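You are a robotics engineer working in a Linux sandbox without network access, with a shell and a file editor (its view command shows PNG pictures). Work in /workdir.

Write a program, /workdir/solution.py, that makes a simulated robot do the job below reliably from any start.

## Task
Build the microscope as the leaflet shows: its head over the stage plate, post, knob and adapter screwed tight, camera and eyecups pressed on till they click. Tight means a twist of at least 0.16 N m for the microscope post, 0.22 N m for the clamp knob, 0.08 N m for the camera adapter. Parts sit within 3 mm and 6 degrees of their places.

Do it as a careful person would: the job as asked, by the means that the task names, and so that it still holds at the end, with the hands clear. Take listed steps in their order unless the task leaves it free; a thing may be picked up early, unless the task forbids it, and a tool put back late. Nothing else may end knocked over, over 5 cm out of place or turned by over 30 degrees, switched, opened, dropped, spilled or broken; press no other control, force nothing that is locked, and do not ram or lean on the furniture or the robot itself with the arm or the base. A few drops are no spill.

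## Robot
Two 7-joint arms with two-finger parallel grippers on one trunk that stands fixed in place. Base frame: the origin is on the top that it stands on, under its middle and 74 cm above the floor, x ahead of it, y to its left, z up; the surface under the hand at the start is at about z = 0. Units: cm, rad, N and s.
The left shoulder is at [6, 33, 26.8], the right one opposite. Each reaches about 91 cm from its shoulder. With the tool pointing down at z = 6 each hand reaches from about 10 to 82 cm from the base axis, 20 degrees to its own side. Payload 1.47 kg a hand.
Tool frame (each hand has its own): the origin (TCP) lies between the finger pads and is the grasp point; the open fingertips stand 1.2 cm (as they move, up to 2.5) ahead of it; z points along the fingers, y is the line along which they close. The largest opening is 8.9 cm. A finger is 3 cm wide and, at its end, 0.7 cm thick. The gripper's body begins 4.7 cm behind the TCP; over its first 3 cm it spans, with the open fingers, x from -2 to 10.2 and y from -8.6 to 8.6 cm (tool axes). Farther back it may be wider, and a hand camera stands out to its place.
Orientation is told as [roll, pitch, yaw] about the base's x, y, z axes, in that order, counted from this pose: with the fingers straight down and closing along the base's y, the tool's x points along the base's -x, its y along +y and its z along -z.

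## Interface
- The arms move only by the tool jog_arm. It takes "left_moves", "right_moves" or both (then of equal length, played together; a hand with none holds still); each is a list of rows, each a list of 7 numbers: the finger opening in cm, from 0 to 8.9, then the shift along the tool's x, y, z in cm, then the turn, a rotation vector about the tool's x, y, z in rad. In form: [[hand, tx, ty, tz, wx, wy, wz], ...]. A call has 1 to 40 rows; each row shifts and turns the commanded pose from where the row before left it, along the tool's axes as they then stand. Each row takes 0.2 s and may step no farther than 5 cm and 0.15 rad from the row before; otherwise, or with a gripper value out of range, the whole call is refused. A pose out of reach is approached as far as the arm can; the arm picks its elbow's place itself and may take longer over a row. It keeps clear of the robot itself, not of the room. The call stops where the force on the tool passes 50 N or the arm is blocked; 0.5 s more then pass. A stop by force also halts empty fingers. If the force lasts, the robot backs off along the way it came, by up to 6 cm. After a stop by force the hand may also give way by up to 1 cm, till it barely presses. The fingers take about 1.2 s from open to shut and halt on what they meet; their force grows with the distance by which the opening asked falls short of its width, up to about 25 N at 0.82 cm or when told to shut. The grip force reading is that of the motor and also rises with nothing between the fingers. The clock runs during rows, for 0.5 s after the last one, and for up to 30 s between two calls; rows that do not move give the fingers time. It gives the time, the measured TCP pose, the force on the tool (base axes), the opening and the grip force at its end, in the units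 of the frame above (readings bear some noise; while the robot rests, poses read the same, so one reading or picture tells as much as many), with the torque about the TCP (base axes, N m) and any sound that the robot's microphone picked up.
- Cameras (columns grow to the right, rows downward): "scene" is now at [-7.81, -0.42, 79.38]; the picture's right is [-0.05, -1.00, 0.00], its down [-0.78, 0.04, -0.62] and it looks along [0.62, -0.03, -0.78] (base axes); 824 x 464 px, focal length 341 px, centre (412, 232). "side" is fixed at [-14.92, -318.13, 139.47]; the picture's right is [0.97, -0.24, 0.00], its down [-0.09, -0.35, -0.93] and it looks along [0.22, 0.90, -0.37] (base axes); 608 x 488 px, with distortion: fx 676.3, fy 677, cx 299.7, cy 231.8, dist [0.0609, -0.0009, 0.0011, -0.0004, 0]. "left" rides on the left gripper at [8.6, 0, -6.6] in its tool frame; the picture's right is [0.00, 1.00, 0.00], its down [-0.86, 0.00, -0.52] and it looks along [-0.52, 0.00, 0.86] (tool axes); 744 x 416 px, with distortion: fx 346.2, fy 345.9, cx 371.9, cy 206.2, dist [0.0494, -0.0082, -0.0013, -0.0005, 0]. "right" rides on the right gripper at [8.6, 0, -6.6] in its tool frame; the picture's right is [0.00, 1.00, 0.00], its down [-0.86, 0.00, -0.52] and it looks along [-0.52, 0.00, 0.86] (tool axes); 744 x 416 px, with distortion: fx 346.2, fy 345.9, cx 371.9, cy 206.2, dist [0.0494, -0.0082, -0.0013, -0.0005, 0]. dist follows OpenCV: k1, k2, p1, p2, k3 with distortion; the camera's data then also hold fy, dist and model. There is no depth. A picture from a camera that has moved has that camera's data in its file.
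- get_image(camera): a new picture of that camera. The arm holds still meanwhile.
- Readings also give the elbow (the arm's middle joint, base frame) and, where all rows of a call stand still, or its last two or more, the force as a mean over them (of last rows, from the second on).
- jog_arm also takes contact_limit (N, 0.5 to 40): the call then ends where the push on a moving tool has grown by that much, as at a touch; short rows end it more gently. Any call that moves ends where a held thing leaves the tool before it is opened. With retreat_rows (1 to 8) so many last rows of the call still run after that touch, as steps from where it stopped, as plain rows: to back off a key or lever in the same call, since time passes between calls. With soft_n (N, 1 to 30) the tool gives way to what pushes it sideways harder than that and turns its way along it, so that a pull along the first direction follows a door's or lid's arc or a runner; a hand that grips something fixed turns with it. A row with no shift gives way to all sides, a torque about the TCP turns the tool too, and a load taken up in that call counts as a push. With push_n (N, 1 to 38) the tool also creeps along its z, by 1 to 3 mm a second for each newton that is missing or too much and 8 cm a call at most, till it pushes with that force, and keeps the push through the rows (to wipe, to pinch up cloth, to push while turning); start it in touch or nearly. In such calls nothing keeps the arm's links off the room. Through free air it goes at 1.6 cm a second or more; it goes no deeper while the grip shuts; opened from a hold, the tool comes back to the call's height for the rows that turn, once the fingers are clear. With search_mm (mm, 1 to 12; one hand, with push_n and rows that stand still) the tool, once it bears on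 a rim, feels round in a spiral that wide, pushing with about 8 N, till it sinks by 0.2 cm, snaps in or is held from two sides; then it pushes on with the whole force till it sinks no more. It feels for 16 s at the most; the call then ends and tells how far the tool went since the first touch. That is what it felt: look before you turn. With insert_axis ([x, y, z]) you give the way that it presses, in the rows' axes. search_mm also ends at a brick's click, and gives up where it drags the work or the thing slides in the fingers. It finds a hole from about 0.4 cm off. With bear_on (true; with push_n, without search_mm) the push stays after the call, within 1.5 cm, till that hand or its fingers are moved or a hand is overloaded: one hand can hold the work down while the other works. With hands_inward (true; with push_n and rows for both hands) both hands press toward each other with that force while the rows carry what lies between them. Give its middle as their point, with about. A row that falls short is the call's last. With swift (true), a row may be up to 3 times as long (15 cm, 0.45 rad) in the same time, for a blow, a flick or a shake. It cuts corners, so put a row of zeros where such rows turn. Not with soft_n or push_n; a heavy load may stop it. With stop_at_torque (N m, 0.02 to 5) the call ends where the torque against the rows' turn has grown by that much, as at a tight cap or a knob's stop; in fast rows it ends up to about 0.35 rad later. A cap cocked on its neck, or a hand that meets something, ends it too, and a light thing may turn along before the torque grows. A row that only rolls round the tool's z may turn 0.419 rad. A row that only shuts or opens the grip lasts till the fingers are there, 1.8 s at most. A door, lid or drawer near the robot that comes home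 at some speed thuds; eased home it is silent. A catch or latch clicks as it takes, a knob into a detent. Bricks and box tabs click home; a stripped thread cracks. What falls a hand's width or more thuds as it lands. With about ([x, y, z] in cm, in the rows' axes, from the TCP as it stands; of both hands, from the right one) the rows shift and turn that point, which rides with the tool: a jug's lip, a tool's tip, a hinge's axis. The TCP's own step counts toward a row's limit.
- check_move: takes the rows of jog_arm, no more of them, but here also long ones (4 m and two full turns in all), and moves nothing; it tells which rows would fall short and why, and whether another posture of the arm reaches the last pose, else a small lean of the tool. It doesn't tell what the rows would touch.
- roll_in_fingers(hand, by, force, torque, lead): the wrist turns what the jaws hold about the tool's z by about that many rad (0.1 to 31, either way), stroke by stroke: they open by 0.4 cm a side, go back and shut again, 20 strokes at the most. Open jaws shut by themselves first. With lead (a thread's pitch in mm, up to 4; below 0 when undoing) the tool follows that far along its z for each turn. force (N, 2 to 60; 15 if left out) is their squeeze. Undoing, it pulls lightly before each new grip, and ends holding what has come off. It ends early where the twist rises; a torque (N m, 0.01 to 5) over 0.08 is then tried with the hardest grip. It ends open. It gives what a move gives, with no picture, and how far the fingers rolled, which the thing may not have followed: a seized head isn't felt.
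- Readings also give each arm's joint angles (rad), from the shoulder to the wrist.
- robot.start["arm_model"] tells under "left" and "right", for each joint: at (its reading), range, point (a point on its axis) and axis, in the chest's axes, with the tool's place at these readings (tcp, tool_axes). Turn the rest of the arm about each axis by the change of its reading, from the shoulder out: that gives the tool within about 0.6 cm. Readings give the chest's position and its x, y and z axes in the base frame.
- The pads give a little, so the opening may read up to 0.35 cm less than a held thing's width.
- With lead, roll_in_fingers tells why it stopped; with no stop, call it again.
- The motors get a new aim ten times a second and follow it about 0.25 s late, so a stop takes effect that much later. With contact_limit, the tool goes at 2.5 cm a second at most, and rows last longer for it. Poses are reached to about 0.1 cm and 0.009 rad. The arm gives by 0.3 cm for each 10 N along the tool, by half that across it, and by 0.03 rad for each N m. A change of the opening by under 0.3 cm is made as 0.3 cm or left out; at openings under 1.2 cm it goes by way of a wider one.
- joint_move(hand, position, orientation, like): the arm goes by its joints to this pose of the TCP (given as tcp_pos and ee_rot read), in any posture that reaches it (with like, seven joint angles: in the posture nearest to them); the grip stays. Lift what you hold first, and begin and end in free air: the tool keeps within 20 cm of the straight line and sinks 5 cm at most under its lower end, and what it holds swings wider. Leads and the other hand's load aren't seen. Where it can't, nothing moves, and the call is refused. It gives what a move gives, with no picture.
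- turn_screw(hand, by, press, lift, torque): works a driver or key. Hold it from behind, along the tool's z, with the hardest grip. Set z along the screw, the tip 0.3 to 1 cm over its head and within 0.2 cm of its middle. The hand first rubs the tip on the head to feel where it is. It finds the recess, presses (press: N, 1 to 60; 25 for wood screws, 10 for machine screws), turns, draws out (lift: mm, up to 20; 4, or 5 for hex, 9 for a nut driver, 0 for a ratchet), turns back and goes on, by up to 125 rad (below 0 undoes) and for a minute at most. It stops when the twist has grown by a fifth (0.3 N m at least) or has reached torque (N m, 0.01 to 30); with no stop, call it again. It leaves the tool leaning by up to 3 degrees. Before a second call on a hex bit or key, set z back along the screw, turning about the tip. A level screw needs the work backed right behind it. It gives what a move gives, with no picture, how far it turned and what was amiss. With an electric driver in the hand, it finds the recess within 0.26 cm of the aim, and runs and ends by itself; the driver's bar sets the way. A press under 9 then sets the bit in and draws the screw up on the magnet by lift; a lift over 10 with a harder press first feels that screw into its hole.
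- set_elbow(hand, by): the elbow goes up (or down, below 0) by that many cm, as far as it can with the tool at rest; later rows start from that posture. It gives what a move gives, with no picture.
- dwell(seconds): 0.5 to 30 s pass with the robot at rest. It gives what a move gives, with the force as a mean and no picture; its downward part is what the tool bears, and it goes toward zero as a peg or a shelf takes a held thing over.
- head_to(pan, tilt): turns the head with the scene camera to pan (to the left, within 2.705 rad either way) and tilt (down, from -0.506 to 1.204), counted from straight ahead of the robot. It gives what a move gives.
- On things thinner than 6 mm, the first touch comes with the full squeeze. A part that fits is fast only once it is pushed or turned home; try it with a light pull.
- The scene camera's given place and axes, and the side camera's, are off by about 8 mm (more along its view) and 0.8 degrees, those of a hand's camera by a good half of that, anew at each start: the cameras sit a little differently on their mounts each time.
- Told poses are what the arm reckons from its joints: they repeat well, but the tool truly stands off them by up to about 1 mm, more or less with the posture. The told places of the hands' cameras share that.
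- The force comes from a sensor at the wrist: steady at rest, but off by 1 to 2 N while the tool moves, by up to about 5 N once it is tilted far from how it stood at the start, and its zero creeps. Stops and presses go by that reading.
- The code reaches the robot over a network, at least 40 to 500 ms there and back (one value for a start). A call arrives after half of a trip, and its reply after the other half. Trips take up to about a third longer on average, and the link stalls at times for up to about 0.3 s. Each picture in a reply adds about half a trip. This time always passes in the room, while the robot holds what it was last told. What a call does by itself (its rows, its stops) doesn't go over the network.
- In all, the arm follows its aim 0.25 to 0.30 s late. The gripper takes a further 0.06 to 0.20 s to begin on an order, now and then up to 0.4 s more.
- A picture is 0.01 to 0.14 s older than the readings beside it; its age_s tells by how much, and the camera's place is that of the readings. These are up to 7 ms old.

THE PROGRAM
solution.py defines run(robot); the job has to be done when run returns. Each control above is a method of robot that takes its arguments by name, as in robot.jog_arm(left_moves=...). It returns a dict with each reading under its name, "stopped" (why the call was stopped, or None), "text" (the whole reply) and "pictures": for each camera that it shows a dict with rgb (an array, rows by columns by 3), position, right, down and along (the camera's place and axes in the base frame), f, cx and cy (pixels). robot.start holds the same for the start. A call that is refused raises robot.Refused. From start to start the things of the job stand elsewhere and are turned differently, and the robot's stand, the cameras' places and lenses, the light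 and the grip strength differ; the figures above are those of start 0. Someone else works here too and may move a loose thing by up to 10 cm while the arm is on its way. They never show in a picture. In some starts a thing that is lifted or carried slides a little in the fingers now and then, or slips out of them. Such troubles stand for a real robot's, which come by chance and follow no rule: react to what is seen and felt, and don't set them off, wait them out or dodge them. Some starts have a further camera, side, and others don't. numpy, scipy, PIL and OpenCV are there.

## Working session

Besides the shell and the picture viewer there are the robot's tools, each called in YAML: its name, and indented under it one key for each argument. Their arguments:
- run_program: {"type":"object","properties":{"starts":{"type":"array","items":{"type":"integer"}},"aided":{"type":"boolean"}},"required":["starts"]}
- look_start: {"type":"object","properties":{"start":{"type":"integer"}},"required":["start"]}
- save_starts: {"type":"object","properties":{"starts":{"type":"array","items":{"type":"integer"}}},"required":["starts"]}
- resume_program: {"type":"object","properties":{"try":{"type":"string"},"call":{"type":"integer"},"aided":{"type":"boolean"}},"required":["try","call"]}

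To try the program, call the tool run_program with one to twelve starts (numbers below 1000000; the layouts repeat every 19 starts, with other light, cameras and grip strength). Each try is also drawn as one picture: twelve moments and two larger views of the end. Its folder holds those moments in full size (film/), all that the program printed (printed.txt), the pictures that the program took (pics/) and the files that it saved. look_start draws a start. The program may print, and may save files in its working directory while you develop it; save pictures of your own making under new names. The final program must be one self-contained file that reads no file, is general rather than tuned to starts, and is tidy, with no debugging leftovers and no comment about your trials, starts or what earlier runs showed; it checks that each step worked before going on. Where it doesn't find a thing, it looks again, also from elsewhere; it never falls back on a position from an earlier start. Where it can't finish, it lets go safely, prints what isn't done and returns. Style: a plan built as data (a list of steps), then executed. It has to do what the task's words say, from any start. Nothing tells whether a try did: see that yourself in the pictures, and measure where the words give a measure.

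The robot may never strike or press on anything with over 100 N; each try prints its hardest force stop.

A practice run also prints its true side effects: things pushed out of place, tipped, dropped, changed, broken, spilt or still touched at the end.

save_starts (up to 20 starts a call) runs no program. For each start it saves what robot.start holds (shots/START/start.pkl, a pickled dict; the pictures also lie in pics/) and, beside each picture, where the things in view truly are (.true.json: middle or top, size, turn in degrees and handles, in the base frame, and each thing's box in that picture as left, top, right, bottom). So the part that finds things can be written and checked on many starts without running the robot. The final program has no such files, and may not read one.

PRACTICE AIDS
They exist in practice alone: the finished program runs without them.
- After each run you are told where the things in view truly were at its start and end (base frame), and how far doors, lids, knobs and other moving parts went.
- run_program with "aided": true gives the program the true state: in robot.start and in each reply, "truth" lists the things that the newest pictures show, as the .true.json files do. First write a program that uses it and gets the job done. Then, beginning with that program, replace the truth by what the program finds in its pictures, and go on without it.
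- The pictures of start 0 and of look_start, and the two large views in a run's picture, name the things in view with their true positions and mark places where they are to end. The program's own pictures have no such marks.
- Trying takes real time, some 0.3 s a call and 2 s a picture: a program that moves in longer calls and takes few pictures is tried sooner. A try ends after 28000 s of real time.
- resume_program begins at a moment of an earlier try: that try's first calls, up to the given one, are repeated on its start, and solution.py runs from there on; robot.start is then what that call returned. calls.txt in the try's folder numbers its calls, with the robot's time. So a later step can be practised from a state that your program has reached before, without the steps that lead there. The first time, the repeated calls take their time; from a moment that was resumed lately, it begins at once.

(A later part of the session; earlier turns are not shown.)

```bash
cd /workdir && cat src/f_*.py src/g_*.py src/h_*.py
```

```text
# ---------------------------------------------------------------- finding things

MAT_COLOUR = np.array([0.425, 0.68, 0.535])


def white_of(views):
    """How a camera reads white, judged by the green mat, since white itself may be overexposed."""
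    rgb = np.vstack([view.raw[::2, ::2].reshape(-1, 3) for view in views]).astype(float)
    green = (rgb[:, 1] > 1.25 * rgb[:, 0]) & (rgb[:, 1] > 1.08 * rgb[:, 2]) & (rgb[:, 1] > 30)
    return np.percentile(rgb[green], 80, axis=0) / MAT_COLOUR if green.sum() > 200 else np.percentile(rgb, 90, axis=0)


def seek_base(views, low, high, cell):
    """The rough pose of the white base on its green mat, with a score."""
    pattern = [block('green', (-14, 14), (-16, 16), (0, MAT_TOP)), *(s.moved(pose(Z * MAT_TOP)) for s in MODELS['base'])]
    score, T = Chart(views, low, high, cell).seek(pattern, np.arange(-0.3, 0.31, 0.05), 1)[0]
    return score, shifted(T, Z * MAT_TOP)


def calibrate(hand, views, base):
    """Finds how the hand's camera really sits, and the base's pose, from views of the base."""
    hand.white = white_of(views)
    for view in views:
        view.set_white(hand.white)
    base = seek_base(views, base[:2, 3] - 20, base[:2, 3] + 20, 0.3)[1]
    prior = np.array([0.4, 0.4, 0.4, 0.01, 0.01, 0.01, 1, 1, 0.05, 1e-3, 1e-3, 0.03])
    values, strength = np.zeros(12), 0.0
    for reach in (14, 9, 5, 3, 2):
        outlines = outlines_of(views, MODELS['base'], nudged(base, values[6:]))
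        for outline in outlines:
            outline.search(nudged(base, values[6:]), reach)

        def slips(trial):
            return [o.slip(nudged(base, trial[6:]), nudged(o.view.told, trial[:6])) for o in outlines]

        values, _ = settle(outlines, slips, max(0.7, reach / 2), prior / 2, values)
        strength = support(outlines, slips(values))
        hand.mount = nudged(np.eye(4), values[:6])
        for view in views:
            view.set_mount(hand.mount)
    return nudged(base, values[6:]), strength


def resting(kind, axes):
    """The pose at the origin in which a model that is turned by `axes` stands on z = 0."""
    points = hull_points(kind) @ np.transpose(axes)
    return pose(-np.r_[(points.min(0) + points.max(0))[:2] / 2, points[:, 2].min()], axes)


def usual_rests(kind):
    """How a part lies when it is laid out."""
    if kind == 'lamp':
        return [resting(kind, spin(X * s * PI / 2 - s * X * 0.04)) for s in (-1, 1)]
    if kind == 'post':
        return [shifted(resting(kind, spin(Y * PI / 2)), Z * 0.45)]
    return [resting(kind, np.eye(3))]


def staging_rests(kind):
    """How a part may be put down for a new grip."""
    return usual_rests(kind) if kind == 'lamp' else [resting(kind, np.eye(3))]


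def all_rests(kind):
    """How a part may lie, also after a fall."""
    if kind == 'lamp':
        return usual_rests(kind)
    turns = [0 * X, Y * PI / 2] + ([] if kind in ('sleeve', 'stage plate', 'post') else [Y * PI])
    turns += [] if kind in ROUND else [-Y * PI / 2, X * PI / 2, -X * PI / 2]
    return [resting(kind, spin(turn)) for turn in turns] + usual_rests(kind) * (kind == 'post')


def freedom_on_ground(kind, T, shift, lift, tilt, turn):
    """The motions of a part at rest that a fit may use, as columns in the part's own axes."""
    back, middle = T[:3, :3].T, Thing(kind, np.eye(4)).middle()
    columns = [np.r_[back @ v, 0, 0, 0] for v in (X * shift, Y * shift, Z * lift)]
    for v in (X * tilt, Y * tilt, Z * turn):
        about = back @ v * ((1, 1, 0) if kind in ROUND else 1)
        columns.append(np.r_[np.cross(middle, about), about])
    return np.transpose(columns)


def fit_on_ground(bench, views, kind, T, others, reaches=(6, 3, 2), shift=0.6):
    """Fits a part that rests near pose T; it may lean where the ground under it isn't level."""
    heights = bench.ground(apply(T, hull_points(kind))[:, :2] + np.array([(0.6, 0.6), (-0.6, -0.6)])[:, None])
    lift, tilt = (0.5, 0.3) if np.ptp(heights) else (0.15, 0.04)
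    return fit(views, MODELS[kind], T, freedom_on_ground(kind, T, shift, lift, tilt, 0.2), others, reaches)


def overlap(a, b):
    """How deep two things reach into each other, their hollows counted as filled."""
    return max(-clearance([s.filled() for s in two.solids()], carried(model_balls(one.kind), one.T[None]),
                          model_balls(one.kind)[:, 3])[0] for one, two in ((a, b), (b, a)))


def hidden_share(view, thing, others=()):
    """How much of a thing lies outside a view or behind the fingers or other solids."""
    points = apply(thing.T, hull_points(thing.kind)[::5])
    depth = first_hit([*view.screens, *others], view.eye, unit(points - view.eye))[0]
    return np.mean(~view.inside(view.project(points), 10) | (depth < np.linalg.norm(points - view.eye, axis=1) - 0.5))


def best_views(views, thing, others, count=3):
    """The views that show a thing nearest and most fully."""
    return sorted(views, key=lambda view: np.linalg.norm(thing.middle() - view.eye)
                  * (1 + 4 * hidden_share(view, thing, others)))[:count]


def seek_part(bench, chart, kind, rests, known, count=4):
    """How well a part is seen at its likeliest place that no known thing takes up, and its fitted pose there."""
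    found = []
    for rest in rests:
        solids = [s.moved(rest) for s in MODELS[kind]]
        upright = kind in ROUND and abs(rest[2, 2]) > 0.9
        for score, T in chart.seek(solids, [0.0] if upright else np.arange(36) * PI / 18, 3 * count):
            if all(overlap(Thing(kind, T @ rest), other) < 0.8 for other in known):
                found.append((score, T @ rest))
    others, fitted = [s for thing in known for s in thing.solids()], []
    for score, T in sorted(found, key=lambda f: -f[0])[:count]:
        views = best_views(chart.views, Thing(kind, T), others)
        T, strength = fit_on_ground(bench, views, kind, T, others)
        fitted.append((strength * max(score, 0) ** 0.5 * (1.15 if T[2, 2] > 0.8 else 1), strength, T))
    return max(fitted, key=lambda f: f[0], default=(0, 0.0, bench.one('mat').T @ pose((0, -40, 0))))[1:]


def find_leaflet(views, mat):
    """How well the easel is seen at its likeliest place behind the mat, and its pose there."""
    chart = Chart(views, (5, -55), (mat[0, 3] - 5, 50), 0.6)
    behind = chart.grid[..., 0] < mat[0, 3] - 23.5
    fits = [fit(views, MODELS['leaflet'], T, freedom_on_ground('leaflet', T, 3, 0.01, 0.001, 0.1), (), (20, 10, 5, 2))
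            for _, T in chart.seek(MODELS['leaflet'], np.arange(-0.5, 0.51, 0.035), 4, 3, behind)]
    return max(fits, key=lambda f: f[1])[::-1]

# ---------------------------------------------------------------- grips

SPREADS = (1.4, 0.8)
APPROACH = 7.0
LIFT = 5.0
REGRIP_COST = 2.5
GIVE = {'eyecup': 1.7}


@dataclass(frozen=True, eq=False)
class Grip:
    """The tool's pose in a part's frame, the part's width there, and how little the grip is liked.

    `roll` is the turn about the part's own axis that the closing fingers will take out.
    """
    T: np.ndarray
    width: float
    cost: float
    roll: float = 0.0

    @property
    def held(self):
        return turned(-Z * self.roll) @ self.T

    @property
    def axial(self):
        return self.T[2, 2] < -0.999


def pinch(width, lean, corner, x, z, cost=0.0, frame=np.eye(4)):
    """The two grips, camera ahead and behind, whose fingers lean from the z axis of a frame in the part by `lean`.

    They close along the frame's y. The point of the fingertips' edge that is `corner` off its middle (above 0: the
    upper side) lies at x and z.
    """
    T = frame @ pose((x, 0, z), spin(Y * lean) @ TOOL_DOWN) @ pose((-corner, 0, -fingertip(width)))
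    return [Grip(T @ turned(Z * flip), width, cost) for flip in (0, PI)]


def round_grips(width, tip, low, leans, liked=0.0):
    """Grips on a round part from straight above, tips at height `tip`, and leaning, their low corner at `low`."""
    return [pinch(width, 0, 0, 0, tip, liked)[0],
            *(grip for lean in leans for grip in pinch(width, lean, -1.5, max(0.25, 1.4 - 1.7 * lean), low, 0.3 + lean))]


def lamp_grips():
    """From above on the head and slanted on the foot, for the socket; the others free a lamp from a tight place."""
    grips = pinch(1.8, 0, 0, 1.9, 5.2, 1.0)
    for side in (turned(Z * PI / 2), turned(-Z * PI / 2)):
        for lean, z in ((0.5, 2.5), (0.65, 2.8), (0.8, 3.1), (0.95, 3.3)):
            grips += pinch(1.17, lean, 1.5, -0.42, z, 1.5 * abs(lean - 0.8), side)
        for x, shallow in ((-0.42, 1.0), (-0.15, 2.0), (0.12, 4.0)):
            for lean, corner, z, cost in ((1.0, 1.5, 1.6, 1), (1.3, 1.5, 3.3, 0), (1.3, 1.5, 1.8, 1), (PI / 2, 0, 2.1, 0),
                                          (PI / 2, 0, 3.3, 0.5), (PI / 2, 0, 0.3, 1), (1.85, -1.5, 0.6, 0),
                                          (1.85, -1.5, 1.9, 0.5), (2.2, -1.5, 0.9, 0.5), (2.2, -1.5, 2.2, 1)):
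                grips += pinch(1.17, lean, corner, x, z, shallow + cost, side)
        for roll in (-0.35, 0.35):
            for lean, corner, z in ((1.3, 1.5, 3.3), (PI / 2, 0, 1.7), (1.85, -1.5, 0.6)):
                grips += [Grip(turned(Z * roll) @ grip.T, 1.5, 4.0, roll) for grip in pinch(1.5, lean, corner, -0.42, z, 0, side)]
        for lean, corner, z in ((1.2, 1.5, 7.0), (PI / 2, 0, 6.0), (1.95, -1.5, 5.0)):
            grips += pinch(3.35, lean, corner, -0.45, z, 4.0, pose(X * 1.42) @ side)
    return grips


def focus_arm_grips():
    """Across the focus knobs, from the collar to the block's front, across the block's top, and across the collar."""
    grips = pinch(3.8, 0, 0, 3.25, 5.05, 3.0)
    for lean in (0, -0.3, 0.3, -0.6, 0.6):
        sin, cos, cost = math.sin(lean), math.cos(lean), 2 * abs(lean)
        grips += pinch(7.26, lean, 0, 3.25 - 1.5 * sin, 3.3 - 1.5 * cos, cost)
        grips += pinch(6.82, lean, 0, -1.3 * sin, 4.3 - 1.3 * cos, 1.0 + cost, pose(X * 1.45, spin(Z * PI / 2)))
    return grips + pinch(3.94, 0, 0, -0.3, 3.0, 3.0) + pinch(3.94, -0.5, 0, 0.1, 3.3, 3.0)


GRIPS = {
    'stage plate': [pinch(5.8, 0, 0, 0, 0.38)[0], *pinch(5.8, 0.2, -1.5, 1.2, 0.12, 2.0)],
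    'lamp': lamp_grips(),
    'post': [pinch(2.49, 0, 0, 0, 13.6)[0],
             *(grip for lean in (0.75, 0.9, 1.05, 1.2) for deep, cost in ((1.4, 0), (1.05, 1.0))
               for grip in pinch(2.49, lean, 1.5, -deep, 10.5, cost + abs(lean - 0.9)))],
    'sleeve': [pinch(3.34, 0, 0, 0, 8.0, 1.0)[0],
               *(grip for lean in (0.65, 0.8, 1.0, 1.2)
                 for grip in pinch(3.34, lean, 0, -1.3 * math.sin(lean), 8.6 - 1.3 * math.cos(lean), lean))],
    'focus arm': focus_arm_grips(),
    'knob': round_grips(3.56, 0.4, 0.15, (0.25, 0.5, 0.8)),
    'head': [grip for lean in (0, -0.25, -0.5) for grip in pinch(5.8, lean, 0, -0.6, 5.4, 2 * abs(lean))],
    'adapter': round_grips(3.4, 0.6, 0.3, (0.25, 0.5, 0.8)),
    'camera': round_grips(3.94, 0.7, 0.4, (0.25, 0.5, 0.8)),
    'eyepiece': round_grips(3.08, 2.1, 2.0, (0.5, 0.65, 0.8, 0.95, 1.1), 1.0),
    'eyecup': round_grips(3.44, 0.2, 0.15, (0.5, 0.65, 0.8, 0.95, 1.1), 1.0),
}


def alike(kind, T):
    """The poses in which a part looks the same as at T."""
    return np.array([T @ turned(Z * yaw) for yaw in (np.arange(24) * PI / 12 if kind in ROUND else [0.0])])


def backed(tools, distance):
    return tools @ pose((0, 0, -distance))


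@dataclass
class Access:
    """For each of several tool poses: its cost, the opening to come and go with, and the postures short of it."""
    cost: np.ndarray
    opening: np.ndarray
    open_joints: np.ndarray
    shut_joints: np.ndarray


def access(bench, hands, tools, width, lead, but):
    """How each hand gets at tool poses: with open fingers along the tool, and with a part along the vector `lead`."""
    def least_room(poses, opening):
        return bench.gripper_room(np.concatenate(poses), opening, but).reshape(len(poses), -1).min(0)

    openings = np.minimum(width + np.array(SPREADS), WIDE_OPEN)
    index = np.flatnonzero(tools[:, 2, 2] < 0.1)
    index = index[least_room([tools[index]], width) > -0.06] if len(index) else index
    opening = np.zeros(len(tools))
    results = [Access(np.full(len(tools), np.inf), opening, *np.zeros((2, len(tools), 7))) for _ in hands]
    if len(index):
        near = tools[index]
        opened = np.array([least_room([backed(near, d) for d in (0, 1, 2.2, 4, APPROACH)], o) for o in openings])
        shut = least_room([shifted(near, s * lead) for s in np.linspace(0, 1, 3 + int(np.linalg.norm(lead) / 2.5))], width)
        ends = np.minimum(least_room([backed(near, APPROACH)], openings[0]), least_room([shifted(near, lead)], width))
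        squeeze = np.where(opened > 0.03, 1.5 * ramp(opened, 0.8, 0.03) + np.array([[0], [0.7]]), np.inf)
        tight = squeeze.min(0) + 2 * ramp(shut, 0.1, -0.06) + ramp(ends, 2, 0.7)
        opening[index] = openings[squeeze.argmin(0)]
        free = np.isfinite(tight) & (shut > -0.06) & (ends > 0.7)
        index, tight = index[free], tight[free]
    for hand, result in zip(hands, results) if len(index) else ():
        joints, cost = bench.postures(hand, tools[index])
        result.open_joints[index], open_cost = bench.postures(hand, backed(tools[index], APPROACH), joints)
        result.shut_joints[index], shut_cost = bench.postures(hand, shifted(tools[index], lead), joints)
        result.cost[index] = tight + np.max([cost, open_cost, shut_cost], 0)
    return results


def grip_costs(bench, kind, poses, lead, grips, but):
    """The cost of holding a part at each of the poses, as an array over grips, hands and poses."""
    variants = np.concatenate([alike(kind, T) for T in poses])
    costs, widths = np.zeros((len(grips), 2, len(poses))), np.array([grip.width for grip in grips])
    for width in np.unique(widths):
        same = np.flatnonzero(widths == width)
        results = access(bench, bench.hands, np.concatenate([variants @ grips[i].T for i in same]), width, lead, but)
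        for h, result in enumerate(results):
            costs[same, h] = result.cost.reshape(len(same), len(poses), -1).min(-1)
    return costs + np.array([grip.cost / 2 for grip in grips])[:, None, None]


def free_poses(bench, thing, spot_count=12):
    """Poses on level ground, with room around them, at which a part can be put down; and how cramped each is."""
    kind, mat, base = thing.kind, bench.one('mat'), bench.one('base')
    solids = bench.solids([thing, mat, base]) + base.solids()[1:]
    spots = apply(mat.T, [(x, y, 0) for x in np.arange(-16.5, 13, 1.5) for y in np.arange(-45, 46, 1.5)])[:, :2]
    around = spots[:, None] + 2.9 * np.array([(1, 1), (1, -1), (-1, 1), (-1, -1)])
    spots = np.c_[spots, bench.ground(spots)][np.ptp(bench.ground(around), axis=1) == 0]
    room = clearance(solids, (spots + 0.3 * Z)[:, None], np.zeros(1), 9.0)
    worth, poses = np.where(room > 3, room - 0.08 * np.linalg.norm(spots[:, :2] - (50, 0), axis=1), -np.inf), []
    while spot_count and np.isfinite(worth).any():
        spot, spot_count = spots[worth.argmax()], spot_count - 1
        worth[np.linalg.norm(spots - spot, axis=1) < 6] = -np.inf
        poses += [pose(spot) @ turned(Z * yaw) @ rest for rest in staging_rests(kind)
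                  for yaw in ([0.0] if kind in ROUND and abs(rest[2, 2]) > 0.9 else np.arange(12) * PI / 6)]
    poses = np.reshape([T for T in poses if kind in ROUND or T[2, :3] @ thing.T[2, :3] > -0.5], (-1, 4, 4))
    balls = model_balls(kind)
    footprints = carried(balls, poses)[..., :2]
    heights = np.concatenate([bench.ground(footprints + 0.9 * np.array(d)) for d in ((1, 1), (-1, -1))], 1)
    room = clearance(solids, carried(balls, poses), balls[:, 3], 5.0)
    fits = (np.ptp(heights, axis=1) == 0) & (room > 0.9)
    return poses[fits], 2 * ramp(room[fits], 5, 0.9)


@dataclass
class Leg:
    """A leg of a part's way: the hand and grip that take it, and the pose that it is brought to, in a seat or free."""
    cost: float
    thing: Thing
    hand: Hand = None
    grip: Grip = None
    T: np.ndarray = None
    in_seat: bool = False


def way_out(thing):
    """The straight way on which a part is lifted from where it is."""
    return thing.T[:3, 2] * (thing.sunk + 1.5) if thing.sunk else LIFT * Z


def taking_costs(bench, thing, but=()):
    grips = GRIPS[thing.kind]
    failures = np.array([[thing.failed.count((hand, grip)) for hand in bench.hands] for grip in grips])
    return grip_costs(bench, thing.kind, [thing.T], way_out(thing), grips, [thing, *but])[..., 0] + failures ** 2


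def best_leg(bench, thing, costs, poses, seat_count):
    """The leg of least cost, from an array over grips, hands and poses; the first poses are those in the seat."""
    grip, hand, index = np.unravel_index(costs.argmin(), costs.shape)
    return Leg(costs.min(), thing, bench.hands[hand], GRIPS[thing.kind][grip], poses[index], index < seat_count)


def leg_to_a_stop(bench, thing, leaving=None, seat_stops=()):
    """The first leg of the best way on which a part is put down for new grips.

    `leaving` holds the cost of each grip and hand at the seat; without it, the way ends at the first stop.
    """
    grips, taking = GRIPS[thing.kind], taking_costs(bench, thing)
    poses, cramped = free_poses(bench, thing)
    poses, cramped = [*seat_stops, *poses], np.r_[np.ones(len(seat_stops)), cramped] + REGRIP_COST
    if not np.isfinite(taking).any() or not poses:
        return Leg(np.inf, thing)
    liked = [i for i, grip in enumerate(grips) if leaving is not None and grip.cost <= 1 and grip.T[2, 2] < -0.5]
    used = sorted({*np.argsort(taking.min(1))[:5], *liked})
    there = np.full((*taking.shape, len(poses)), np.inf)
    there[used] = grip_costs(bench, thing.kind, poses, LIFT * Z, [grips[i] for i in used], [thing])
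    onward, exits = there + cramped, leaving
    for _ in range(0 if leaving is None else 3):
        onward = there + cramped + (there + exits[..., None]).min((0, 1))
        exits = np.minimum(leaving, onward.min(-1))
    return best_leg(bench, thing, taking[..., None] + onward, poses, len(seat_stops))


def leg_to_make_room(bench, things):
    """The best leg that moves aside a loose part which hinders the fingers at the things; its cost is net of the gain."""
    hindered = min(20.0, *(taking_costs(bench, thing).min() for thing in things))
    legs = [Leg(np.inf, things[0])]
    for thing in things if hindered > 5 else ():
        for other in bench.loose():
            if other is not thing and np.linalg.norm(other.middle() - thing.middle()) < 17:
                gain = hindered - taking_costs(bench, thing, [other]).min()
                if gain > 3:
                    legs.append(leg_to_a_stop(bench, other))
                    legs[-1].cost -= gain + REGRIP_COST
    return min(legs, key=lambda leg: leg.cost)


def next_leg(bench, things, goal, lead, axial):
    """The next leg in bringing one of the things to a seat; with `axial`, the last grip must lie along its axis."""
    kind = things[0].kind
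    leaving = grip_costs(bench, kind, [goal], lead, GRIPS[kind], things)[..., 0]
    leaving[[axial and not grip.axial for grip in GRIPS[kind]]] = np.inf
    legs = [best_leg(bench, thing, (taking_costs(bench, thing) + leaving)[..., None], [goal], 1) for thing in things]
    if min(leg.cost for leg in legs) > 7:
        clearing = leg_to_make_room(bench, things)
        if clearing.cost < 0:
            return clearing
        seat_stops = [goal @ turned(Z * k * PI / 2) for k in (1, 2, 3) if kind == 'lamp']
        legs += [leg_to_a_stop(bench, thing, leaving, seat_stops) for thing in things]
    return min(legs, key=lambda leg: leg.cost)
# ---------------------------------------------------------------- the plan


@dataclass(frozen=True, eq=False)
class Step:
    """A part goes to the pose `seat` in the frame of its host, the last `depth` cm of the way along its own axis.

    It is set in, screwed tight or pressed till it clicks; a thread or a catch first stops it `catch` cm short.
    """
    name: str
    kind: str
    host: str
    seat: np.ndarray
    depth: float
    join: str = 'set'
    catch: float = 0.0
    torque: float = 0.0


SIDES = (('left', 1), ('right', -1))
PLAN = [
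    Step('stage plate', 'stage plate', 'base', pose((STAGE_X, 0, BASE_TOP)), 0.3),
    *(Step(f'{side} lamp', 'lamp', 'base', pose((STAGE_X, s * SOCKET_Y, BASE_TOP), spin(-s * Z * PI / 2)), 1.4)
      for side, s in SIDES),
    Step('post', 'post', 'base', pose((STUD_X, 0, BASE_TOP)), 1.15, 'screw', 0.45, 0.16),
    Step('sleeve', 'sleeve', 'post', pose(), 18.05),
    Step('focus arm', 'focus arm', 'post', pose((0, 0, 11.0)), 7.05),
    Step('clamp knob', 'knob', 'post', pose((0, 0, 17.0)), 1.05, 'screw', 0.75, 0.22),
    Step('head', 'head', 'focus arm', pose((8.42, 0, -2.2)), 4.0),
    Step('camera adapter', 'adapter', 'head', pose((0, 0, 8.8)), 0.8, 'screw', 0.25, 0.08),
    Step('camera', 'camera', 'camera adapter', pose((0, 0, 3.0)), 0.78, 'click', 0.2),
    *(Step(f'{side} eyepiece', 'eyepiece', 'head', BRIDGE @ pose((0, s * TUBE_Y, TUBE_END - 1.8)), 1.8)
      for side, s in SIDES),
    *(Step(f'{side} eyecup', 'eyecup', f'{side} eyepiece', pose((0, 0, 4.37)), 0.63, 'click', 0.22) for side, s in SIDES),
]
```

```bash
cd /workdir && cat src/i_*.py
```

```text
# ---------------------------------------------------------------- looking

SEEKING_ORDER = ('head', 'focus arm', 'sleeve', 'post', 'camera', 'knob', 'stage plate', 'eyepiece', 'eyepiece',
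                 'adapter', 'lamp', 'lamp', 'eyecup', 'eyecup')
SEEN, WELL_SEEN = 0.2, 0.32
# Each station of a sweep: x and y of its target on the mat, and the camera's distance, heading and dip.
FIRST_SWEEP = ((0, 24, 38, PI / 2, 1.3), (-12, 24, 36, PI, 1.2), (0, 26, 38, -PI / 2, 1.3), (10, 22, 34, 0, 1.15))
SECOND_SWEEP = ((-18, 8, 34, PI, 1.3), (-12, 32, 28, 2.4, 1.2), (8, 36, 28, 0.8, 1.2), (12, 10, 28, 0, 1.3))


class Lookout:
    """Takes the hand cameras to where they see well, and keeps the bench's poses up to date."""

    def __init__(self, bench):
        self.bench = bench

    def look_along(self, hand, target, distance, heading, dip):
        """A view from about the given direction, or None."""
        changes = [(turn, -rise) for turn in (0, 0.3, -0.3, 0.6, -0.6) for rise in (0, 0.1, 0.2)]
        tools = [vantage(target, distance, heading + turn, dip + sink) for turn, sink in changes]
        index = self.bench.go_to_any(hand, tools, np.abs(changes) @ (6, 10))
        return None if index is None else hand.look()

    def look_at(self, hand, thing, earlier=(), distance=18.0):
        """A view of a thing from a free side, unlike the sides that the `earlier` eyes see it from."""
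        middle, others = thing.middle(), self.bench.solids([thing])
        points = apply(thing.T, hull_points(thing.kind)[::9])
        distance += 0.5 * np.linalg.norm(np.ptp(points, axis=0))
        tools = [vantage(middle, distance + farther, heading, dip) for farther in (0, 7)
                 for heading in np.arange(12) * PI / 6 for dip in (0.6, 0.8, 1.0, 1.25)]
        costs = []
        for tool in tools:
            eye = (tool @ CAMERA_MOUNT)[:3, 3]
            hidden = first_hit(others, eye, unit(points - eye))[0] < np.linalg.norm(points - eye, axis=1) - 0.5
            alike_view = sum(ramp(angle_between(eye - middle, other - middle), 0.9, 0.2) for other in earlier)
            costs.append(8 * hidden.mean() + 4 * alike_view + 0.2 * np.linalg.norm(eye - middle))
        if self.bench.go_to_any(hand, tools, np.array(costs)) is None:
            raise NoWay(f'the {hand.side} hand finds no view of the {thing.kind}')
        return hand.look()

    def look_twice(self, hand, thing):
        first = self.look_at(hand, thing)
        return [first, self.look_at(hand, thing, [first.eye])]

    def sweep(self, hand, stations=FIRST_SWEEP):
        """Views of the hand's half of the bench."""
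        side, mat = hand.outward, self.bench.one('mat').T
        views = [self.look_along(hand, apply(mat, (x, side * y + 2, 0)), distance, side * heading, dip)
                 for x, y, distance, heading, dip in stations]
        return [view for view in views if view]

    def sweep_all(self, first, stations):
        views = []
        for hand in (first, self.bench.other(first)):
            self.bench.give_way_to(hand)
            views += self.sweep(hand, stations)
        return views

    def assume_base(self, base):
        """Lays the bench out around the base, with wide berths for all that is not yet seen."""
        bench = self.bench
        base = pose((*base[:2, 3], MAT_TOP), spin(Z * yaw_of(base)))
        mat = shifted(base, -Z * MAT_TOP)
        bench.set_room(pose(mat[:3, 3]))
        bench.built['base'] = Thing('base', base, True)
        bench.things = [Thing('mat', mat), bench.built['base']]
        bench.unseen = [block('white', (-27, 24), (-42, 48), (0, 13), T=pose(mat[:3, 3])),
                        *(s.moved(pose((mat[0, 3] - 25, y, 0))) for y in (-4, 4) for s in MODELS['leaflet'])]

    def seek_base_from_above(self, picture):
        scene = View(picture)
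        scene.set_white(white_of([scene]))
        self.assume_base(pose(seek_base([scene], (25, -45), (80, 45), 0.5)[1][:3, 3]))

    def calibrate_on_base(self, hand):
        """Views of the base on which the hand's camera has been calibrated."""
        bench = self.bench
        for distance in (28, 34, 25):
            bench.give_way_to(hand)
            base = bench.one('base').T
            headings = (-hand.outward * PI / 2, PI, hand.outward * PI / 2)
            views = [view for heading in headings if (view := self.look_along(hand, apply(base, 1.3 * Z), distance, heading, 1.3))]
            base, strength = calibrate(hand, views, base) if len(views) > 1 else (base, 0.0)
            note('calibrated', hand.side, len(views), base[:2, 3], yaw_of(base), strength)
            if strength > 0.4:
                self.assume_base(base)
                return views
            hand.mount = np.eye(4)
            bench.park(hand)
            self.seek_base_from_above(hand.call('get_image', camera='scene')['pictures']['scene'])
        raise Trouble('the base is not to be seen')

    def find_things(self, views):
        """The things that the views show, and whether all of them are seen well enough."""
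        bench, mat = self.bench, self.bench.one('mat').T
        chart = Chart(views, mat[:2, 3] + (-30, -42), mat[:2, 3] + (25, 50), 0.25, bench.ground)
        found = [find_leaflet(views, mat)]
        known = [bench.one('base'), Thing('fixtures', mat), Thing('leaflet', found[0][1])]
        for kind in SEEKING_ORDER:
            found.append(seek_part(bench, chart, kind, usual_rests(kind), known))
            if found[-1][0] < SEEN:
                found[-1] = seek_part(bench, chart, kind, all_rests(kind), known)
            known.append(Thing(kind, found[-1][1]))
            note('found', kind, known[-1].T[:3, 3], found[-1][0])
        return known[1:], min(strength for strength, _ in found) >= SEEN

    def survey(self, picture):
        """Finds the base, calibrates both hand cameras on it, and finds the leaflet and the parts."""
        bench, views = self.bench, []
        self.seek_base_from_above(picture)
        for hand in sorted(bench.hands, key=lambda hand: abs(hand.T[1, 3] - bench.one('base').T[1, 3])):
            views += self.calibrate_on_base(hand)
            views += self.sweep(hand)
        things, sure = self.find_things(views)
        if not sure:
            things, _ = self.find_things(views + self.sweep_all(hand, SECOND_SWEEP))
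        bench.things, bench.unseen = bench.things + things, []

    def refit(self, thing, views):
        """Corrects a loose part's pose by close views; returns how well it is seen."""
        others = self.bench.solids([thing])
        if thing.sunk:
            T, strength = fit(views, MODELS[thing.kind], thing.T, freedom_on_ground(thing.kind, thing.T, 0.3, 0.5, 0.1, 0.1),
                              others, (8, 4, 2))
        else:
            T, strength = fit_on_ground(self.bench, views, thing.kind, thing.T, others, (8, 4, 2), 0.4)
        note('refit', thing.kind, (T - thing.T)[:3, 3], 'up', T[2, :3], strength)
        if strength >= SEEN:
            thing.T = T
        return strength

    def is_gone(self, thing, view):
        """Whether a view that should show a part shows that it is no longer in its place."""
        others = self.bench.solids([thing])
        if hidden_share(view, thing, others) > 0.6:
            return False
        shifts = thing.T[:3, :3].T @ swing(Z, thing.middle() - view.eye) * (0.3, 0.3, 0.03)
        T, strength = fit([view], MODELS[thing.kind], thing.T, np.vstack([shifts, np.zeros((3, 3))]), others)
        note('there', thing.kind, (T - thing.T)[:3, 3], strength)
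        return strength < 0.15 or gap(T, thing.T)[0] > 0.45

    def seek_near(self, thing, views, reach, rests, middle=None):
        """How well a part is seen at its likeliest place within `reach` of where it was, and its pose there."""
        bench, middle = self.bench, thing.middle()[:2] if middle is None else middle
        known = [other for other in bench.things if other is not thing and other.kind != 'mat']
        strength, T = seek_part(bench, Chart(views, middle - reach, middle + reach, 0.25, bench.ground), thing.kind, rests, known, 6)
        note('seek', thing.kind, None if T is None else T[:3, 2:].T, strength)
        return strength, T

    def find_again(self, thing, hand):
        """Looks for a part that has moved or fallen: first around where it was, then over the whole bench."""
        bench, rests = self.bench, all_rests(thing.kind)
        target = np.r_[thing.middle()[:2], 1.0]
        thing.T, thing.sunk = pose(target * (1, 1, 0)) @ rests[0], 0.0
        bench.unseen = [block('white', (-14, 14), (-14, 14), (0, 12), T=pose(target))]
        try:
            bench.give_way_to(hand)
            views = [view for heading in (PI, hand.outward * PI / 2, -hand.outward * PI / 2)
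                     if (view := self.look_along(hand, target, 34, heading, 1.25))]
            strength, T = self.seek_near(thing, views, 17, rests) if views else (0.0, None)
            for stations, enough in ((FIRST_SWEEP, WELL_SEEN), (SECOND_SWEEP, SEEN)):
                if strength < enough:
                    views += self.sweep_all(hand, stations)
                    strength, T = self.seek_near(thing, views, 48, rests, bench.one('mat').T[:2, 3])
        finally:
            bench.unseen = []
        if strength < SEEN:
            raise Trouble(f'the {thing.kind} is not to be found')
        thing.T = T

    def examine(self, hand, thing):
        """Finds a loose part's exact pose from two close views, and returns them."""
        for _ in range(2):
            self.bench.give_way_to(hand)
            views = self.look_twice(hand, thing)
            strength = self.refit(thing, views)
            if strength < 0.45 and not thing.sunk:
                other_strength, T = self.seek_near(thing, views, 13, all_rests(thing.kind))
                if other_strength > max(strength + 0.05, SEEN):
                    thing.T = T
                    strength = self.refit(thing, views)
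            if strength >= SEEN:
                return views
            self.find_again(thing, hand)
        raise Trouble(f'the {thing.kind} is not seen clearly')

    def refit_microscope(self, views, place, others=()):
        """Corrects the pose of all that is built so far as one body: its turn by the base, its place by what is near."""
        bench, frame = self.bench, pose(place)
        built = list(bench.built.values())
        for things, reach, turn, enough in (([bench.one('base')], np.inf, 0.03, WELL_SEEN), (built, 12, 0.002, SEEN)):
            solids = [s.moved(inverse(frame)) for thing in things for s in thing.solids()]
            solids = [s for s in solids if s.distance(np.zeros(3)) < reach]
            T, strength = fit(views, solids, frame, np.array([0.3, 0.3, 0.08, 0.002, 0.002, turn]),
                              [*bench.solids([*things, bench.one('mat')]), *others], (8, 4, 2))
            note('microscope', (T - frame)[:3, 3], yaw_of(T) * 57.3, strength)
            if strength >= enough:
                for thing in built:
                    thing.T = pose(T[:3, 3], spin(Z * yaw_of(T))) @ inverse(frame) @ thing.T

    def refit_load(self, hand, view):
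        """Corrects how the held part sits between the fingers, where it may have slid or tipped.

        One view tells distance poorly, so a small change along the line of sight is not believed.
        """
        thing, grip = hand.load, hand.grip
        at, axes = grip[:3, 3], grip[:3, :3].T
        shifts = [np.r_[axis * size, 0, 0, 0] for axis, size in zip(axes, (0.3, 0.05, 0.3))]
        turns = [np.r_[np.cross(at, axis), axis] * size for axis, size in zip(axes, (0.01, 0.06, 0.01))]
        was, freedom = view.tool @ inverse(grip), np.transpose(shifts + turns)
        T, strength = fit([view], MODELS[thing.kind], was, freedom, (), (4, 3, 2))
        slides = [np.eye(4), *(change for s in (-1, 1) for change in (pose(s * 0.7 * X), pose(s * 0.7 * Z), turned(s * 0.15 * Y)))]
        fits = [fit([view], MODELS[thing.kind], view.tool @ slide @ inverse(grip), freedom, (), (12, 6, 3, 2)) for slide in slides]
        note('load fits', strength, np.array([f[1] for f in fits]))
        T, strength = max([(T, strength), *(f for f in fits if f[1] > max(strength + 0.1, WELL_SEEN))], key=lambda f: f[1])
        moved, sight = apply(T, at) - apply(was, at), unit(apply(was, at) - view.eye)
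        T = shifted(T, -sight * (moved @ sight) * ramp(np.linalg.norm(moved), 0.45, 0.25))
        note('load', thing.kind, (inverse(view.tool) @ T @ grip)[:3, 3], spin_vector((inverse(view.tool) @ T @ grip)[:3, :3]), 'sight', moved @ sight, strength)
        if strength >= SEEN:
            hand.grip = inverse(T) @ view.tool

    def seat_error(self, step, thing, views):
        """Fits a part at its seat; returns how well it is seen there, and its shift and turn from the seat."""
        bench = self.bench
        seat, others = bench.seat_of(step), bench.solids([thing])
        T, strength = fit(views, MODELS[thing.kind], seat, freedom_on_ground(thing.kind, seat, 0.3, 0.3, 0.05, 0.1), others)
        error = inverse(seat) @ T
        note('seated', step.name, error[:3, 3], spin_vector(error[:3, :3]) * 57.3, strength)
        return strength, error[:3, 3], spin_vector(error[:3, :3])
```

```bash
cd /workdir && cat src/j_*.py; cat build.py dev/rec.py
```

```text
# ---------------------------------------------------------------- doing the job

THREAD_PITCH = 0.15
TIGHT = 'rose to the torque asked for'


class Job:
    """Carries the parts and joins them."""

    def __init__(self, robot):
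        readings = dict(robot.start)
        self.hands = [Hand(robot, side, readings) for side in ('left', 'right')]
        self.bench = Bench(self.hands)
        self.lookout = Lookout(self.bench)

    # ---- carrying

    def come_near(self, hand, thing, T, grip, width, lead):
        """Takes a hand to where its straight way to a part's pose T begins; returns the variant of T that it chose."""
        poses = alike(thing.kind, T)
        [result] = access(self.bench, [hand], poses @ grip, width, lead, [thing])
        joints = result.shut_joints if hand.load else result.open_joints
        cost = result.cost + 0.1 * np.abs(joints - hand.joints).sum(1)
        for index in np.argsort(cost)[:4]:
            if np.isfinite(cost[index]):
                hand.loose_opening = result.opening[index]
                if not hand.load:
                    hand.set_opening(hand.loose_opening)
                if self.bench.travel(hand, joints[index]):
                    return poses[index]
        raise NoWay(f'the {hand.side} hand finds no way with the {thing.kind}')

    def grasp(self, hand, thing, grip, views):
        """Grips a part that the views show, unless it has been moved meanwhile."""
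        wary = len(thing.failed) < 3
        thing.T = self.come_near(hand, thing, thing.T, grip.T, grip.width, way_out(thing))
        view = hand.look()
        if wary and self.lookout.is_gone(thing, view):
            raise Trouble(f'the {thing.kind} is not where it was')
        self.lookout.refit(thing, [view, view, views[-1]])
        tool = thing.T @ grip.T
        if not hand.move(backed(tool, 3.5), stride=1.0, contact_limit=6):
            hand.move(tool, stride=0.5, contact_limit=6)
        miss = (inverse(tool) @ hand.T)[:3, 3]
        note('descent', (hand.readings['stopped'] or '')[:20], miss, hand.reading('wrist_force'))
        if np.linalg.norm(miss) < 0.5 and not (wary and self.lookout.is_gone(thing, hand.look())):
            hand.set_opening(0)
            note('width', hand.width, grip.width, hand.reading('wrist_force'), hand.reading('gripper_force'))
            if -0.6 - GIVE.get(thing.kind, 0) < hand.width - grip.width < 0.6:
                hand.load, hand.grip = thing, grip.held @ pose(miss * (1, 0, 1))
                hand.load_width, hand.least_width = grip.width, hand.width - 0.6 - GIVE.get(thing.kind, 0) * bool(thing.sunk)
                return
        self.back_off(hand)
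        raise Trouble(f'the fingers missed the {thing.kind}')

    def lift(self, hand):
        """Lifts the gripped part clear; tells whether it came."""
        stopped = hand.move(shifted(hand.T, way_out(hand.load)), stride=0.8, contact_limit=12)
        note('lifted', stopped, hand.width, hand.reading('wrist_force'))
        if not stopped:
            hand.load.sunk = 0.0
        return not stopped

    def back_off(self, hand):
        hand.set_opening(hand.loose_opening)
        hand.move(backed(hand.T, APPROACH), stride=1.2)

    def release(self, hand, sunk=0.0):
        thing, hand.load = hand.load, None
        thing.T, thing.sunk = hand.T @ inverse(hand.grip), sunk
        self.back_off(hand)

    def put_down(self, hand, T):
        thing = hand.load
        T = self.come_near(hand, thing, T, hand.grip, hand.load_width, LIFT * Z)
        if thing.kind not in GIVE:
            self.lookout.refit_load(hand, hand.look())
        if not hand.move(shifted(T, 0.6 * Z) @ hand.grip, stride=1.0, contact_limit=4):
            hand.move(shifted(T, -0.3 * Z) @ hand.grip, stride=0.1, contact_limit=2.5)
        hand.press(-Z, 1.5)
        note('put down', (hand.T @ inverse(hand.grip) - T)[:3, 3], hand.reading('wrist_force'))
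        self.release(hand)
        thing.T = T

    def set_aside(self, hand):
        """Puts the held part down at the handiest free place."""
        bench, thing = self.bench, hand.load
        poses, cramped = free_poses(bench, thing, 30)
        costs = grip_costs(bench, thing.kind, poses, LIFT * Z, [Grip(hand.grip, hand.load_width, 0)], [thing])
        for T in poses[np.argsort(costs[0, self.hands.index(hand)] + cramped)[:8]]:
            with suppress(NoWay):
                return self.put_down(hand, T)
        raise NoWay(f'there is no place for the {thing.kind}')

    # ---- joining

    def lower(self, hand, step, goal):
        """Lets the held part down along the axis of its seat until it bears; tells whether it has gone in."""
        axis = goal[:3, 2]

        def height():
            return (inverse(goal) @ hand.T @ inverse(hand.grip))[2, 3] - step.catch

        near = np.clip((step.depth - step.catch) / 2, 0.25, 0.45)
        hand.move(shifted(goal, axis * (step.depth + 0.4)) @ hand.grip, stride=0.5, contact_limit=4)
        rep('above', hand, goal)
        for _ in range(2):
            deep = shifted(hand.T, -axis * (height() + step.catch))
            hand.move(deep, stride=0.2 if step.depth < 5 else 0.5, contact_limit=4, soft_n=1.5)
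            hand.press(-axis, 3)
            rep('press', hand, goal)
            if height() < near:
                return height() > -1.0
            before = height()
            sank = 'sank' in (hand.press(-axis, 8, search_mm=4) or '') or height() < before - 0.5
            rep('search', hand, goal)
            if 'snap' in hand.sounds or height() < near + 0.4 * sank:
                return True
            if not sank:
                break
        return False

    def screw(self, hand, step):
        """Turns the part between the fingers until it is tight; tells whether it is."""
        thing, hand.load = hand.load, None
        left, tight = 2 * PI * step.catch / THREAD_PITCH + 25, False
        try:
            while left > 0 and not tight:
                reply = hand.call('roll_in_fingers', hand=hand.side, by=31, force=25, torque=1.4 * step.torque,
                                  lead=10 * THREAD_PITCH)
                note('roll', reply.get('fingers rolled'), reply['stopped'], hand.sounds)
                left -= max(abs(reply.get('fingers rolled', 0)), 8)
                tight = TIGHT in (reply['stopped'] or '')
        finally:
            hand.load = thing
        return tight

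    def click(self, hand, axis):
        """Presses the part harder and harder until it is heard to click; tells whether it did."""
        for force in (10, 14, 17, 20, 24, 30):
            if 'snap' in hand.sounds or 'click' in hand.sounds:
                break
            hand.press(-axis, force, 5)
            note('push', force, hand.reading('wrist_force'), hand.sounds)
        return 'snap' in hand.sounds or 'click' in hand.sounds

    def fasten(self, hand, step):
        """Makes the part in the seat fast as the step asks, and lets go of it."""
        fast = (self.screw(hand, step) if step.join == 'screw' else
                self.click(hand, self.bench.seat_of(step)[:3, 2]) if step.join == 'click' else True)
        self.release(hand, step.depth)
        if not fast:
            raise Trouble(f'the {step.name} has not come fast')

    def insert(self, hand, step, T):
        """Brings the held part over the pose T in its seat and lets it down into it."""
        bench, thing, lead = self.bench, hand.load, T[:3, 2] * (step.depth + 1.5)
        variant = inverse(bench.seat_of(step)) @ self.come_near(hand, thing, T, hand.grip, hand.load_width, lead)
        checkpoint(self, step.name + ' hover')
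        for _ in range(2):
            view = hand.look()
            self.lookout.refit_load(hand, view)
            held = Thing(thing.kind, view.tool @ inverse(hand.grip))
            self.lookout.refit_microscope([view], T[:3, 3] + lead, held.solids())
            goal, hand.sounds = bench.seat_of(step) @ variant, ''
            if self.lower(hand, step, goal):
                return
            rise = (shifted(goal, lead) @ hand.grip - hand.T)[:3, 3] @ goal[:3, 2]
            if hand.move(shifted(hand.T, rise * goal[:3, 2]), stride=0.5, contact_limit=12):
                return
        raise Trouble(f'the {step.name} does not go in')

    # ---- a whole step

    def recover(self, hand):
        """Frees a hand after a trouble: it sets its part aside, or looks for it if it has lost it."""
        thing = hand.load
        if thing is None:
            return
        hand.load = None
        hand.jog(hand.still(6))
        if hand.width > 0.3:
            hand.load, hand.least_width = thing, 0.3
            self.set_aside(hand)
        else:
            thing.T = hand.T @ inverse(hand.grip)
            hand.move(shifted(hand.T, 4 * Z), stride=1.0, contact_limit=8)
            hand.set_opening(WIDE_OPEN)
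            self.lookout.find_again(thing, hand)

    def carry(self, step, leg, views):
        """Takes a part along one leg of its way."""
        hand, thing = leg.hand, leg.thing
        self.bench.give_way_to(hand)
        self.grasp(hand, thing, leg.grip, views)
        hand.sounds = ''
        if not self.lift(hand):
            if not (leg.in_seat and thing.sunk):
                self.release(hand, thing.sunk)
                raise Trouble(f'the {thing.kind} does not come free')
        elif leg.in_seat:
            self.insert(hand, step, leg.T)
        else:
            return self.put_down(hand, leg.T)
        self.fasten(hand, step)

    def bring(self, step):
        """Brings a part into its seat, leg by leg, and makes it fast there; returns the last leg."""
        bench, examined, reason = self.bench, {}, 'it needs too many new grips'
        things = bench.loose(step.kind)
        for _ in range(30):
            try:
                for hand in self.hands:
                    self.recover(hand)
                things = [thing for thing in things if thing.sunk] or things
                goal = bench.seat_of(step)
                leg = next_leg(bench, things, goal, goal[:3, 2] * (step.depth + 1.5), step.join == 'screw')
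                note('leg', leg.thing.kind, leg.cost, *((leg.hand.side, GRIPS[leg.thing.kind].index(leg.grip), leg.T[:3, 3], leg.in_seat) if leg.hand else ()))
                if leg.cost == np.inf:
                    unsure = [thing for thing in things if all(thing is not seen for _, seen in examined)]
                    if not unsure:
                        reason = 'the fingers find no way to it'
                        break
                    leg = Leg(np.inf, unsure[0], min(self.hands, key=lambda h: -h.outward * unsure[0].T[1, 3]))
                if (leg.hand, leg.thing) not in examined:
                    examined[leg.hand, leg.thing] = self.lookout.examine(leg.hand, leg.thing)
                    continue
                views, examined = examined[leg.hand, leg.thing], {}
                leg.thing.failed.append((leg.hand, leg.grip))
                self.carry(step, leg, views)
                leg.thing.failed.pop()
                if leg.T is goal:
                    return leg
                things = [leg.thing] if leg.thing in things and leg.cost > 0 else things
            except Trouble as trouble:
                note('TROUBLE', trouble, self.hands[0].readings['stopped'], [hand.sounds for hand in self.hands])
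                examined, reason = {}, str(trouble)
        raise Trouble(reason)

    def confirm(self, step, hand, thing):
        """Looks at a part that has been let go in its seat; if it sits right, it joins the microscope."""
        bench = self.bench
        views = self.lookout.look_twice(hand, thing)
        self.lookout.refit_microscope(views, thing.middle())
        strength, shift, turn = self.lookout.seat_error(step, thing, views)
        if strength < SEEN:
            return False
        seat = bench.seat_of(step)
        thing.T = seat @ pose(shift, spin(turn))
        limit = 0.025 if thing.kind == 'focus arm' else 0.07
        if step.join == 'set' and (np.linalg.norm(shift) > 0.28 or abs(turn[2]) > limit or np.linalg.norm(turn) > 0.09):
            return False
        thing.T, thing.built = seat @ pose(shift, spin(turn * Z)), True
        bench.built[step.name] = thing
        return True

    def install(self, step):
        for _ in range(4):
            leg = self.bring(step)
            if self.confirm(step, leg.hand, leg.thing):
                return
            note('TROUBLE not seated')
        raise Trouble('it does not sit right')

    def finish(self):
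        """Lets go of what is still held, and takes both hands clear."""
        for hand in self.hands:
            try:
                if hand.load:
                    self.set_aside(hand)
            except Trouble:
                if hand.load:
                    hand.load = None
                    hand.move(shifted(hand.T, -hand.T[2, 3] * Z), stride=0.5, contact_limit=3)
                    self.back_off(hand)
        for hand in self.hands:
            self.bench.park(hand)


def run(robot):
    job = Job(robot)
    try:
        job.lookout.survey(robot.start['pictures']['scene'])
        for step in PLAN:
            checkpoint(job, step.name)
            job.install(step)
    except Trouble as trouble:
        print(f'Stopped: {trouble}.')
    try:
        job.finish()
    except Trouble as trouble:
        print(f'The hands are not clear: {trouble}.')
    undone = [step.name for step in PLAN if step.name not in job.bench.built]
    print(f'Not done: {", ".join(undone)}.' if undone else 'The microscope is built.')
import sys,glob
s=''.join(open(f).read()+('\n' if i else '') for i,f in enumerate([]))
parts=[open(f).read().strip('\n') for f in sorted(glob.glob('/workdir/src/*.py'))]
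for a in sys.argv[1:]: parts.append(open('/workdir/dev/'+a+'.py').read().strip('\n'))
open('/workdir/solution.py','w').write('\n\n\n'.join(parts)+'\n')
compile(open('/workdir/solution.py').read(),'solution.py','exec')
import pickle as _pickle, time as _time, traceback as _tb
_REC=[None]; _CHECK={}; _NOTES=[]
np.set_printoptions(precision=2,suppress=True,linewidth=200)
def _fmt(a):
    if isinstance(a,(float,np.floating)): return '%.2f'%a
    return str(a).replace('\n',' / ')
def note(*a):
    _NOTES.append('[%d] '%(len(_REC[0].log)-1)+' '.join(_fmt(x) for x in a))
def rep(tag,hand,goal):
    note(tag,(hand.readings['stopped'] or '')[30:130],(inverse(goal)@hand.T@inverse(hand.grip))[:3,3],hand.reading('wrist_force'),hand.width,hand.sounds)
def checkpoint(job,name):
    ix={id(t):i for i,t in enumerate(job.bench.things)}
    _CHECK[name]=dict(call=len(_REC[0].log)-1,things=[(t.kind,t.T.copy(),t.built,t.sunk) for t in job.bench.things],built={k:ix[id(t)] for k,t in job.bench.built.items()},
        hands=[dict(mount=h.mount,white=h.white,correction=h.correction,opening=h.opening,loose_opening=h.loose_opening,least_width=h.least_width,load_width=h.load_width,grip=h.grip,load=ix.get(id(h.load))) for h in job.hands],readings={k:v for k,v in job.hands[0].readings.items() if k!='pictures'})
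    note('==',name,'t',job.hands[0].readings['t'])
def restore(robot,state,start):
    class R:
        def __getattr__(s,n): return getattr(robot,n)
    r=R(); r.start=start; job=Job(r); job.hands[0].readings.update(state['readings']); b=job.bench
    b.things=[Thing(*t) for t in state['things']]; b.built={k:b.things[i] for k,i in state['built'].items()}; b.set_room(pose(b.one('mat').T[:3,3]))
    for h,d in zip(job.hands,state['hands']):
        h.__dict__.update(d); h.load=None if d['load'] is None else b.things[d['load']]
    return job
class Recorder:
    """dev only: logs every call for offline replay"""
    def __init__(s, robot):
        s._r=robot; s.start=robot.start; s.Refused=robot.Refused; s.log=[('start',{},s._strip(robot.start))]
    def _strip(s,rep):
        rep=dict(rep)
        if rep.get('pictures'): rep['pictures']={c:{k:v for k,v in p.items() if k!='rgb'} for c,p in rep['pictures'].items()}
        return rep
    def __getattr__(s,name):
        f=getattr(s._r,name)
        def call(**k):
            try: rep=f(**k)
            except s._r.Refused as e:
                s.log.append((name,k,str(e))); raise
            s.log.append((name,k,s._strip(rep)))
            if rep.get('heard'): note('HEARD',rep['heard'])
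            if rep.get('stopped') and not any(w in rep['stopped'] for w in ('as was asked','torque asked','it sank')): note('STOP',name,rep['stopped'][:200])
            return rep
        return call
_run=run
def run(robot):
    r=_REC[0]=Recorder(robot)
    try: _run(r)
    except Exception: note(_tb.format_exc()[-500:]); print(_tb.format_exc()[-100:])
    finally:
        _pickle.dump(r.log,open('log.pkl','wb')); _pickle.dump(_CHECK,open('check.pkl','wb')); open('notes.txt','w').write('\n'.join(_NOTES)+'\n'); print('cpu %.0f'%_time.process_time())
```

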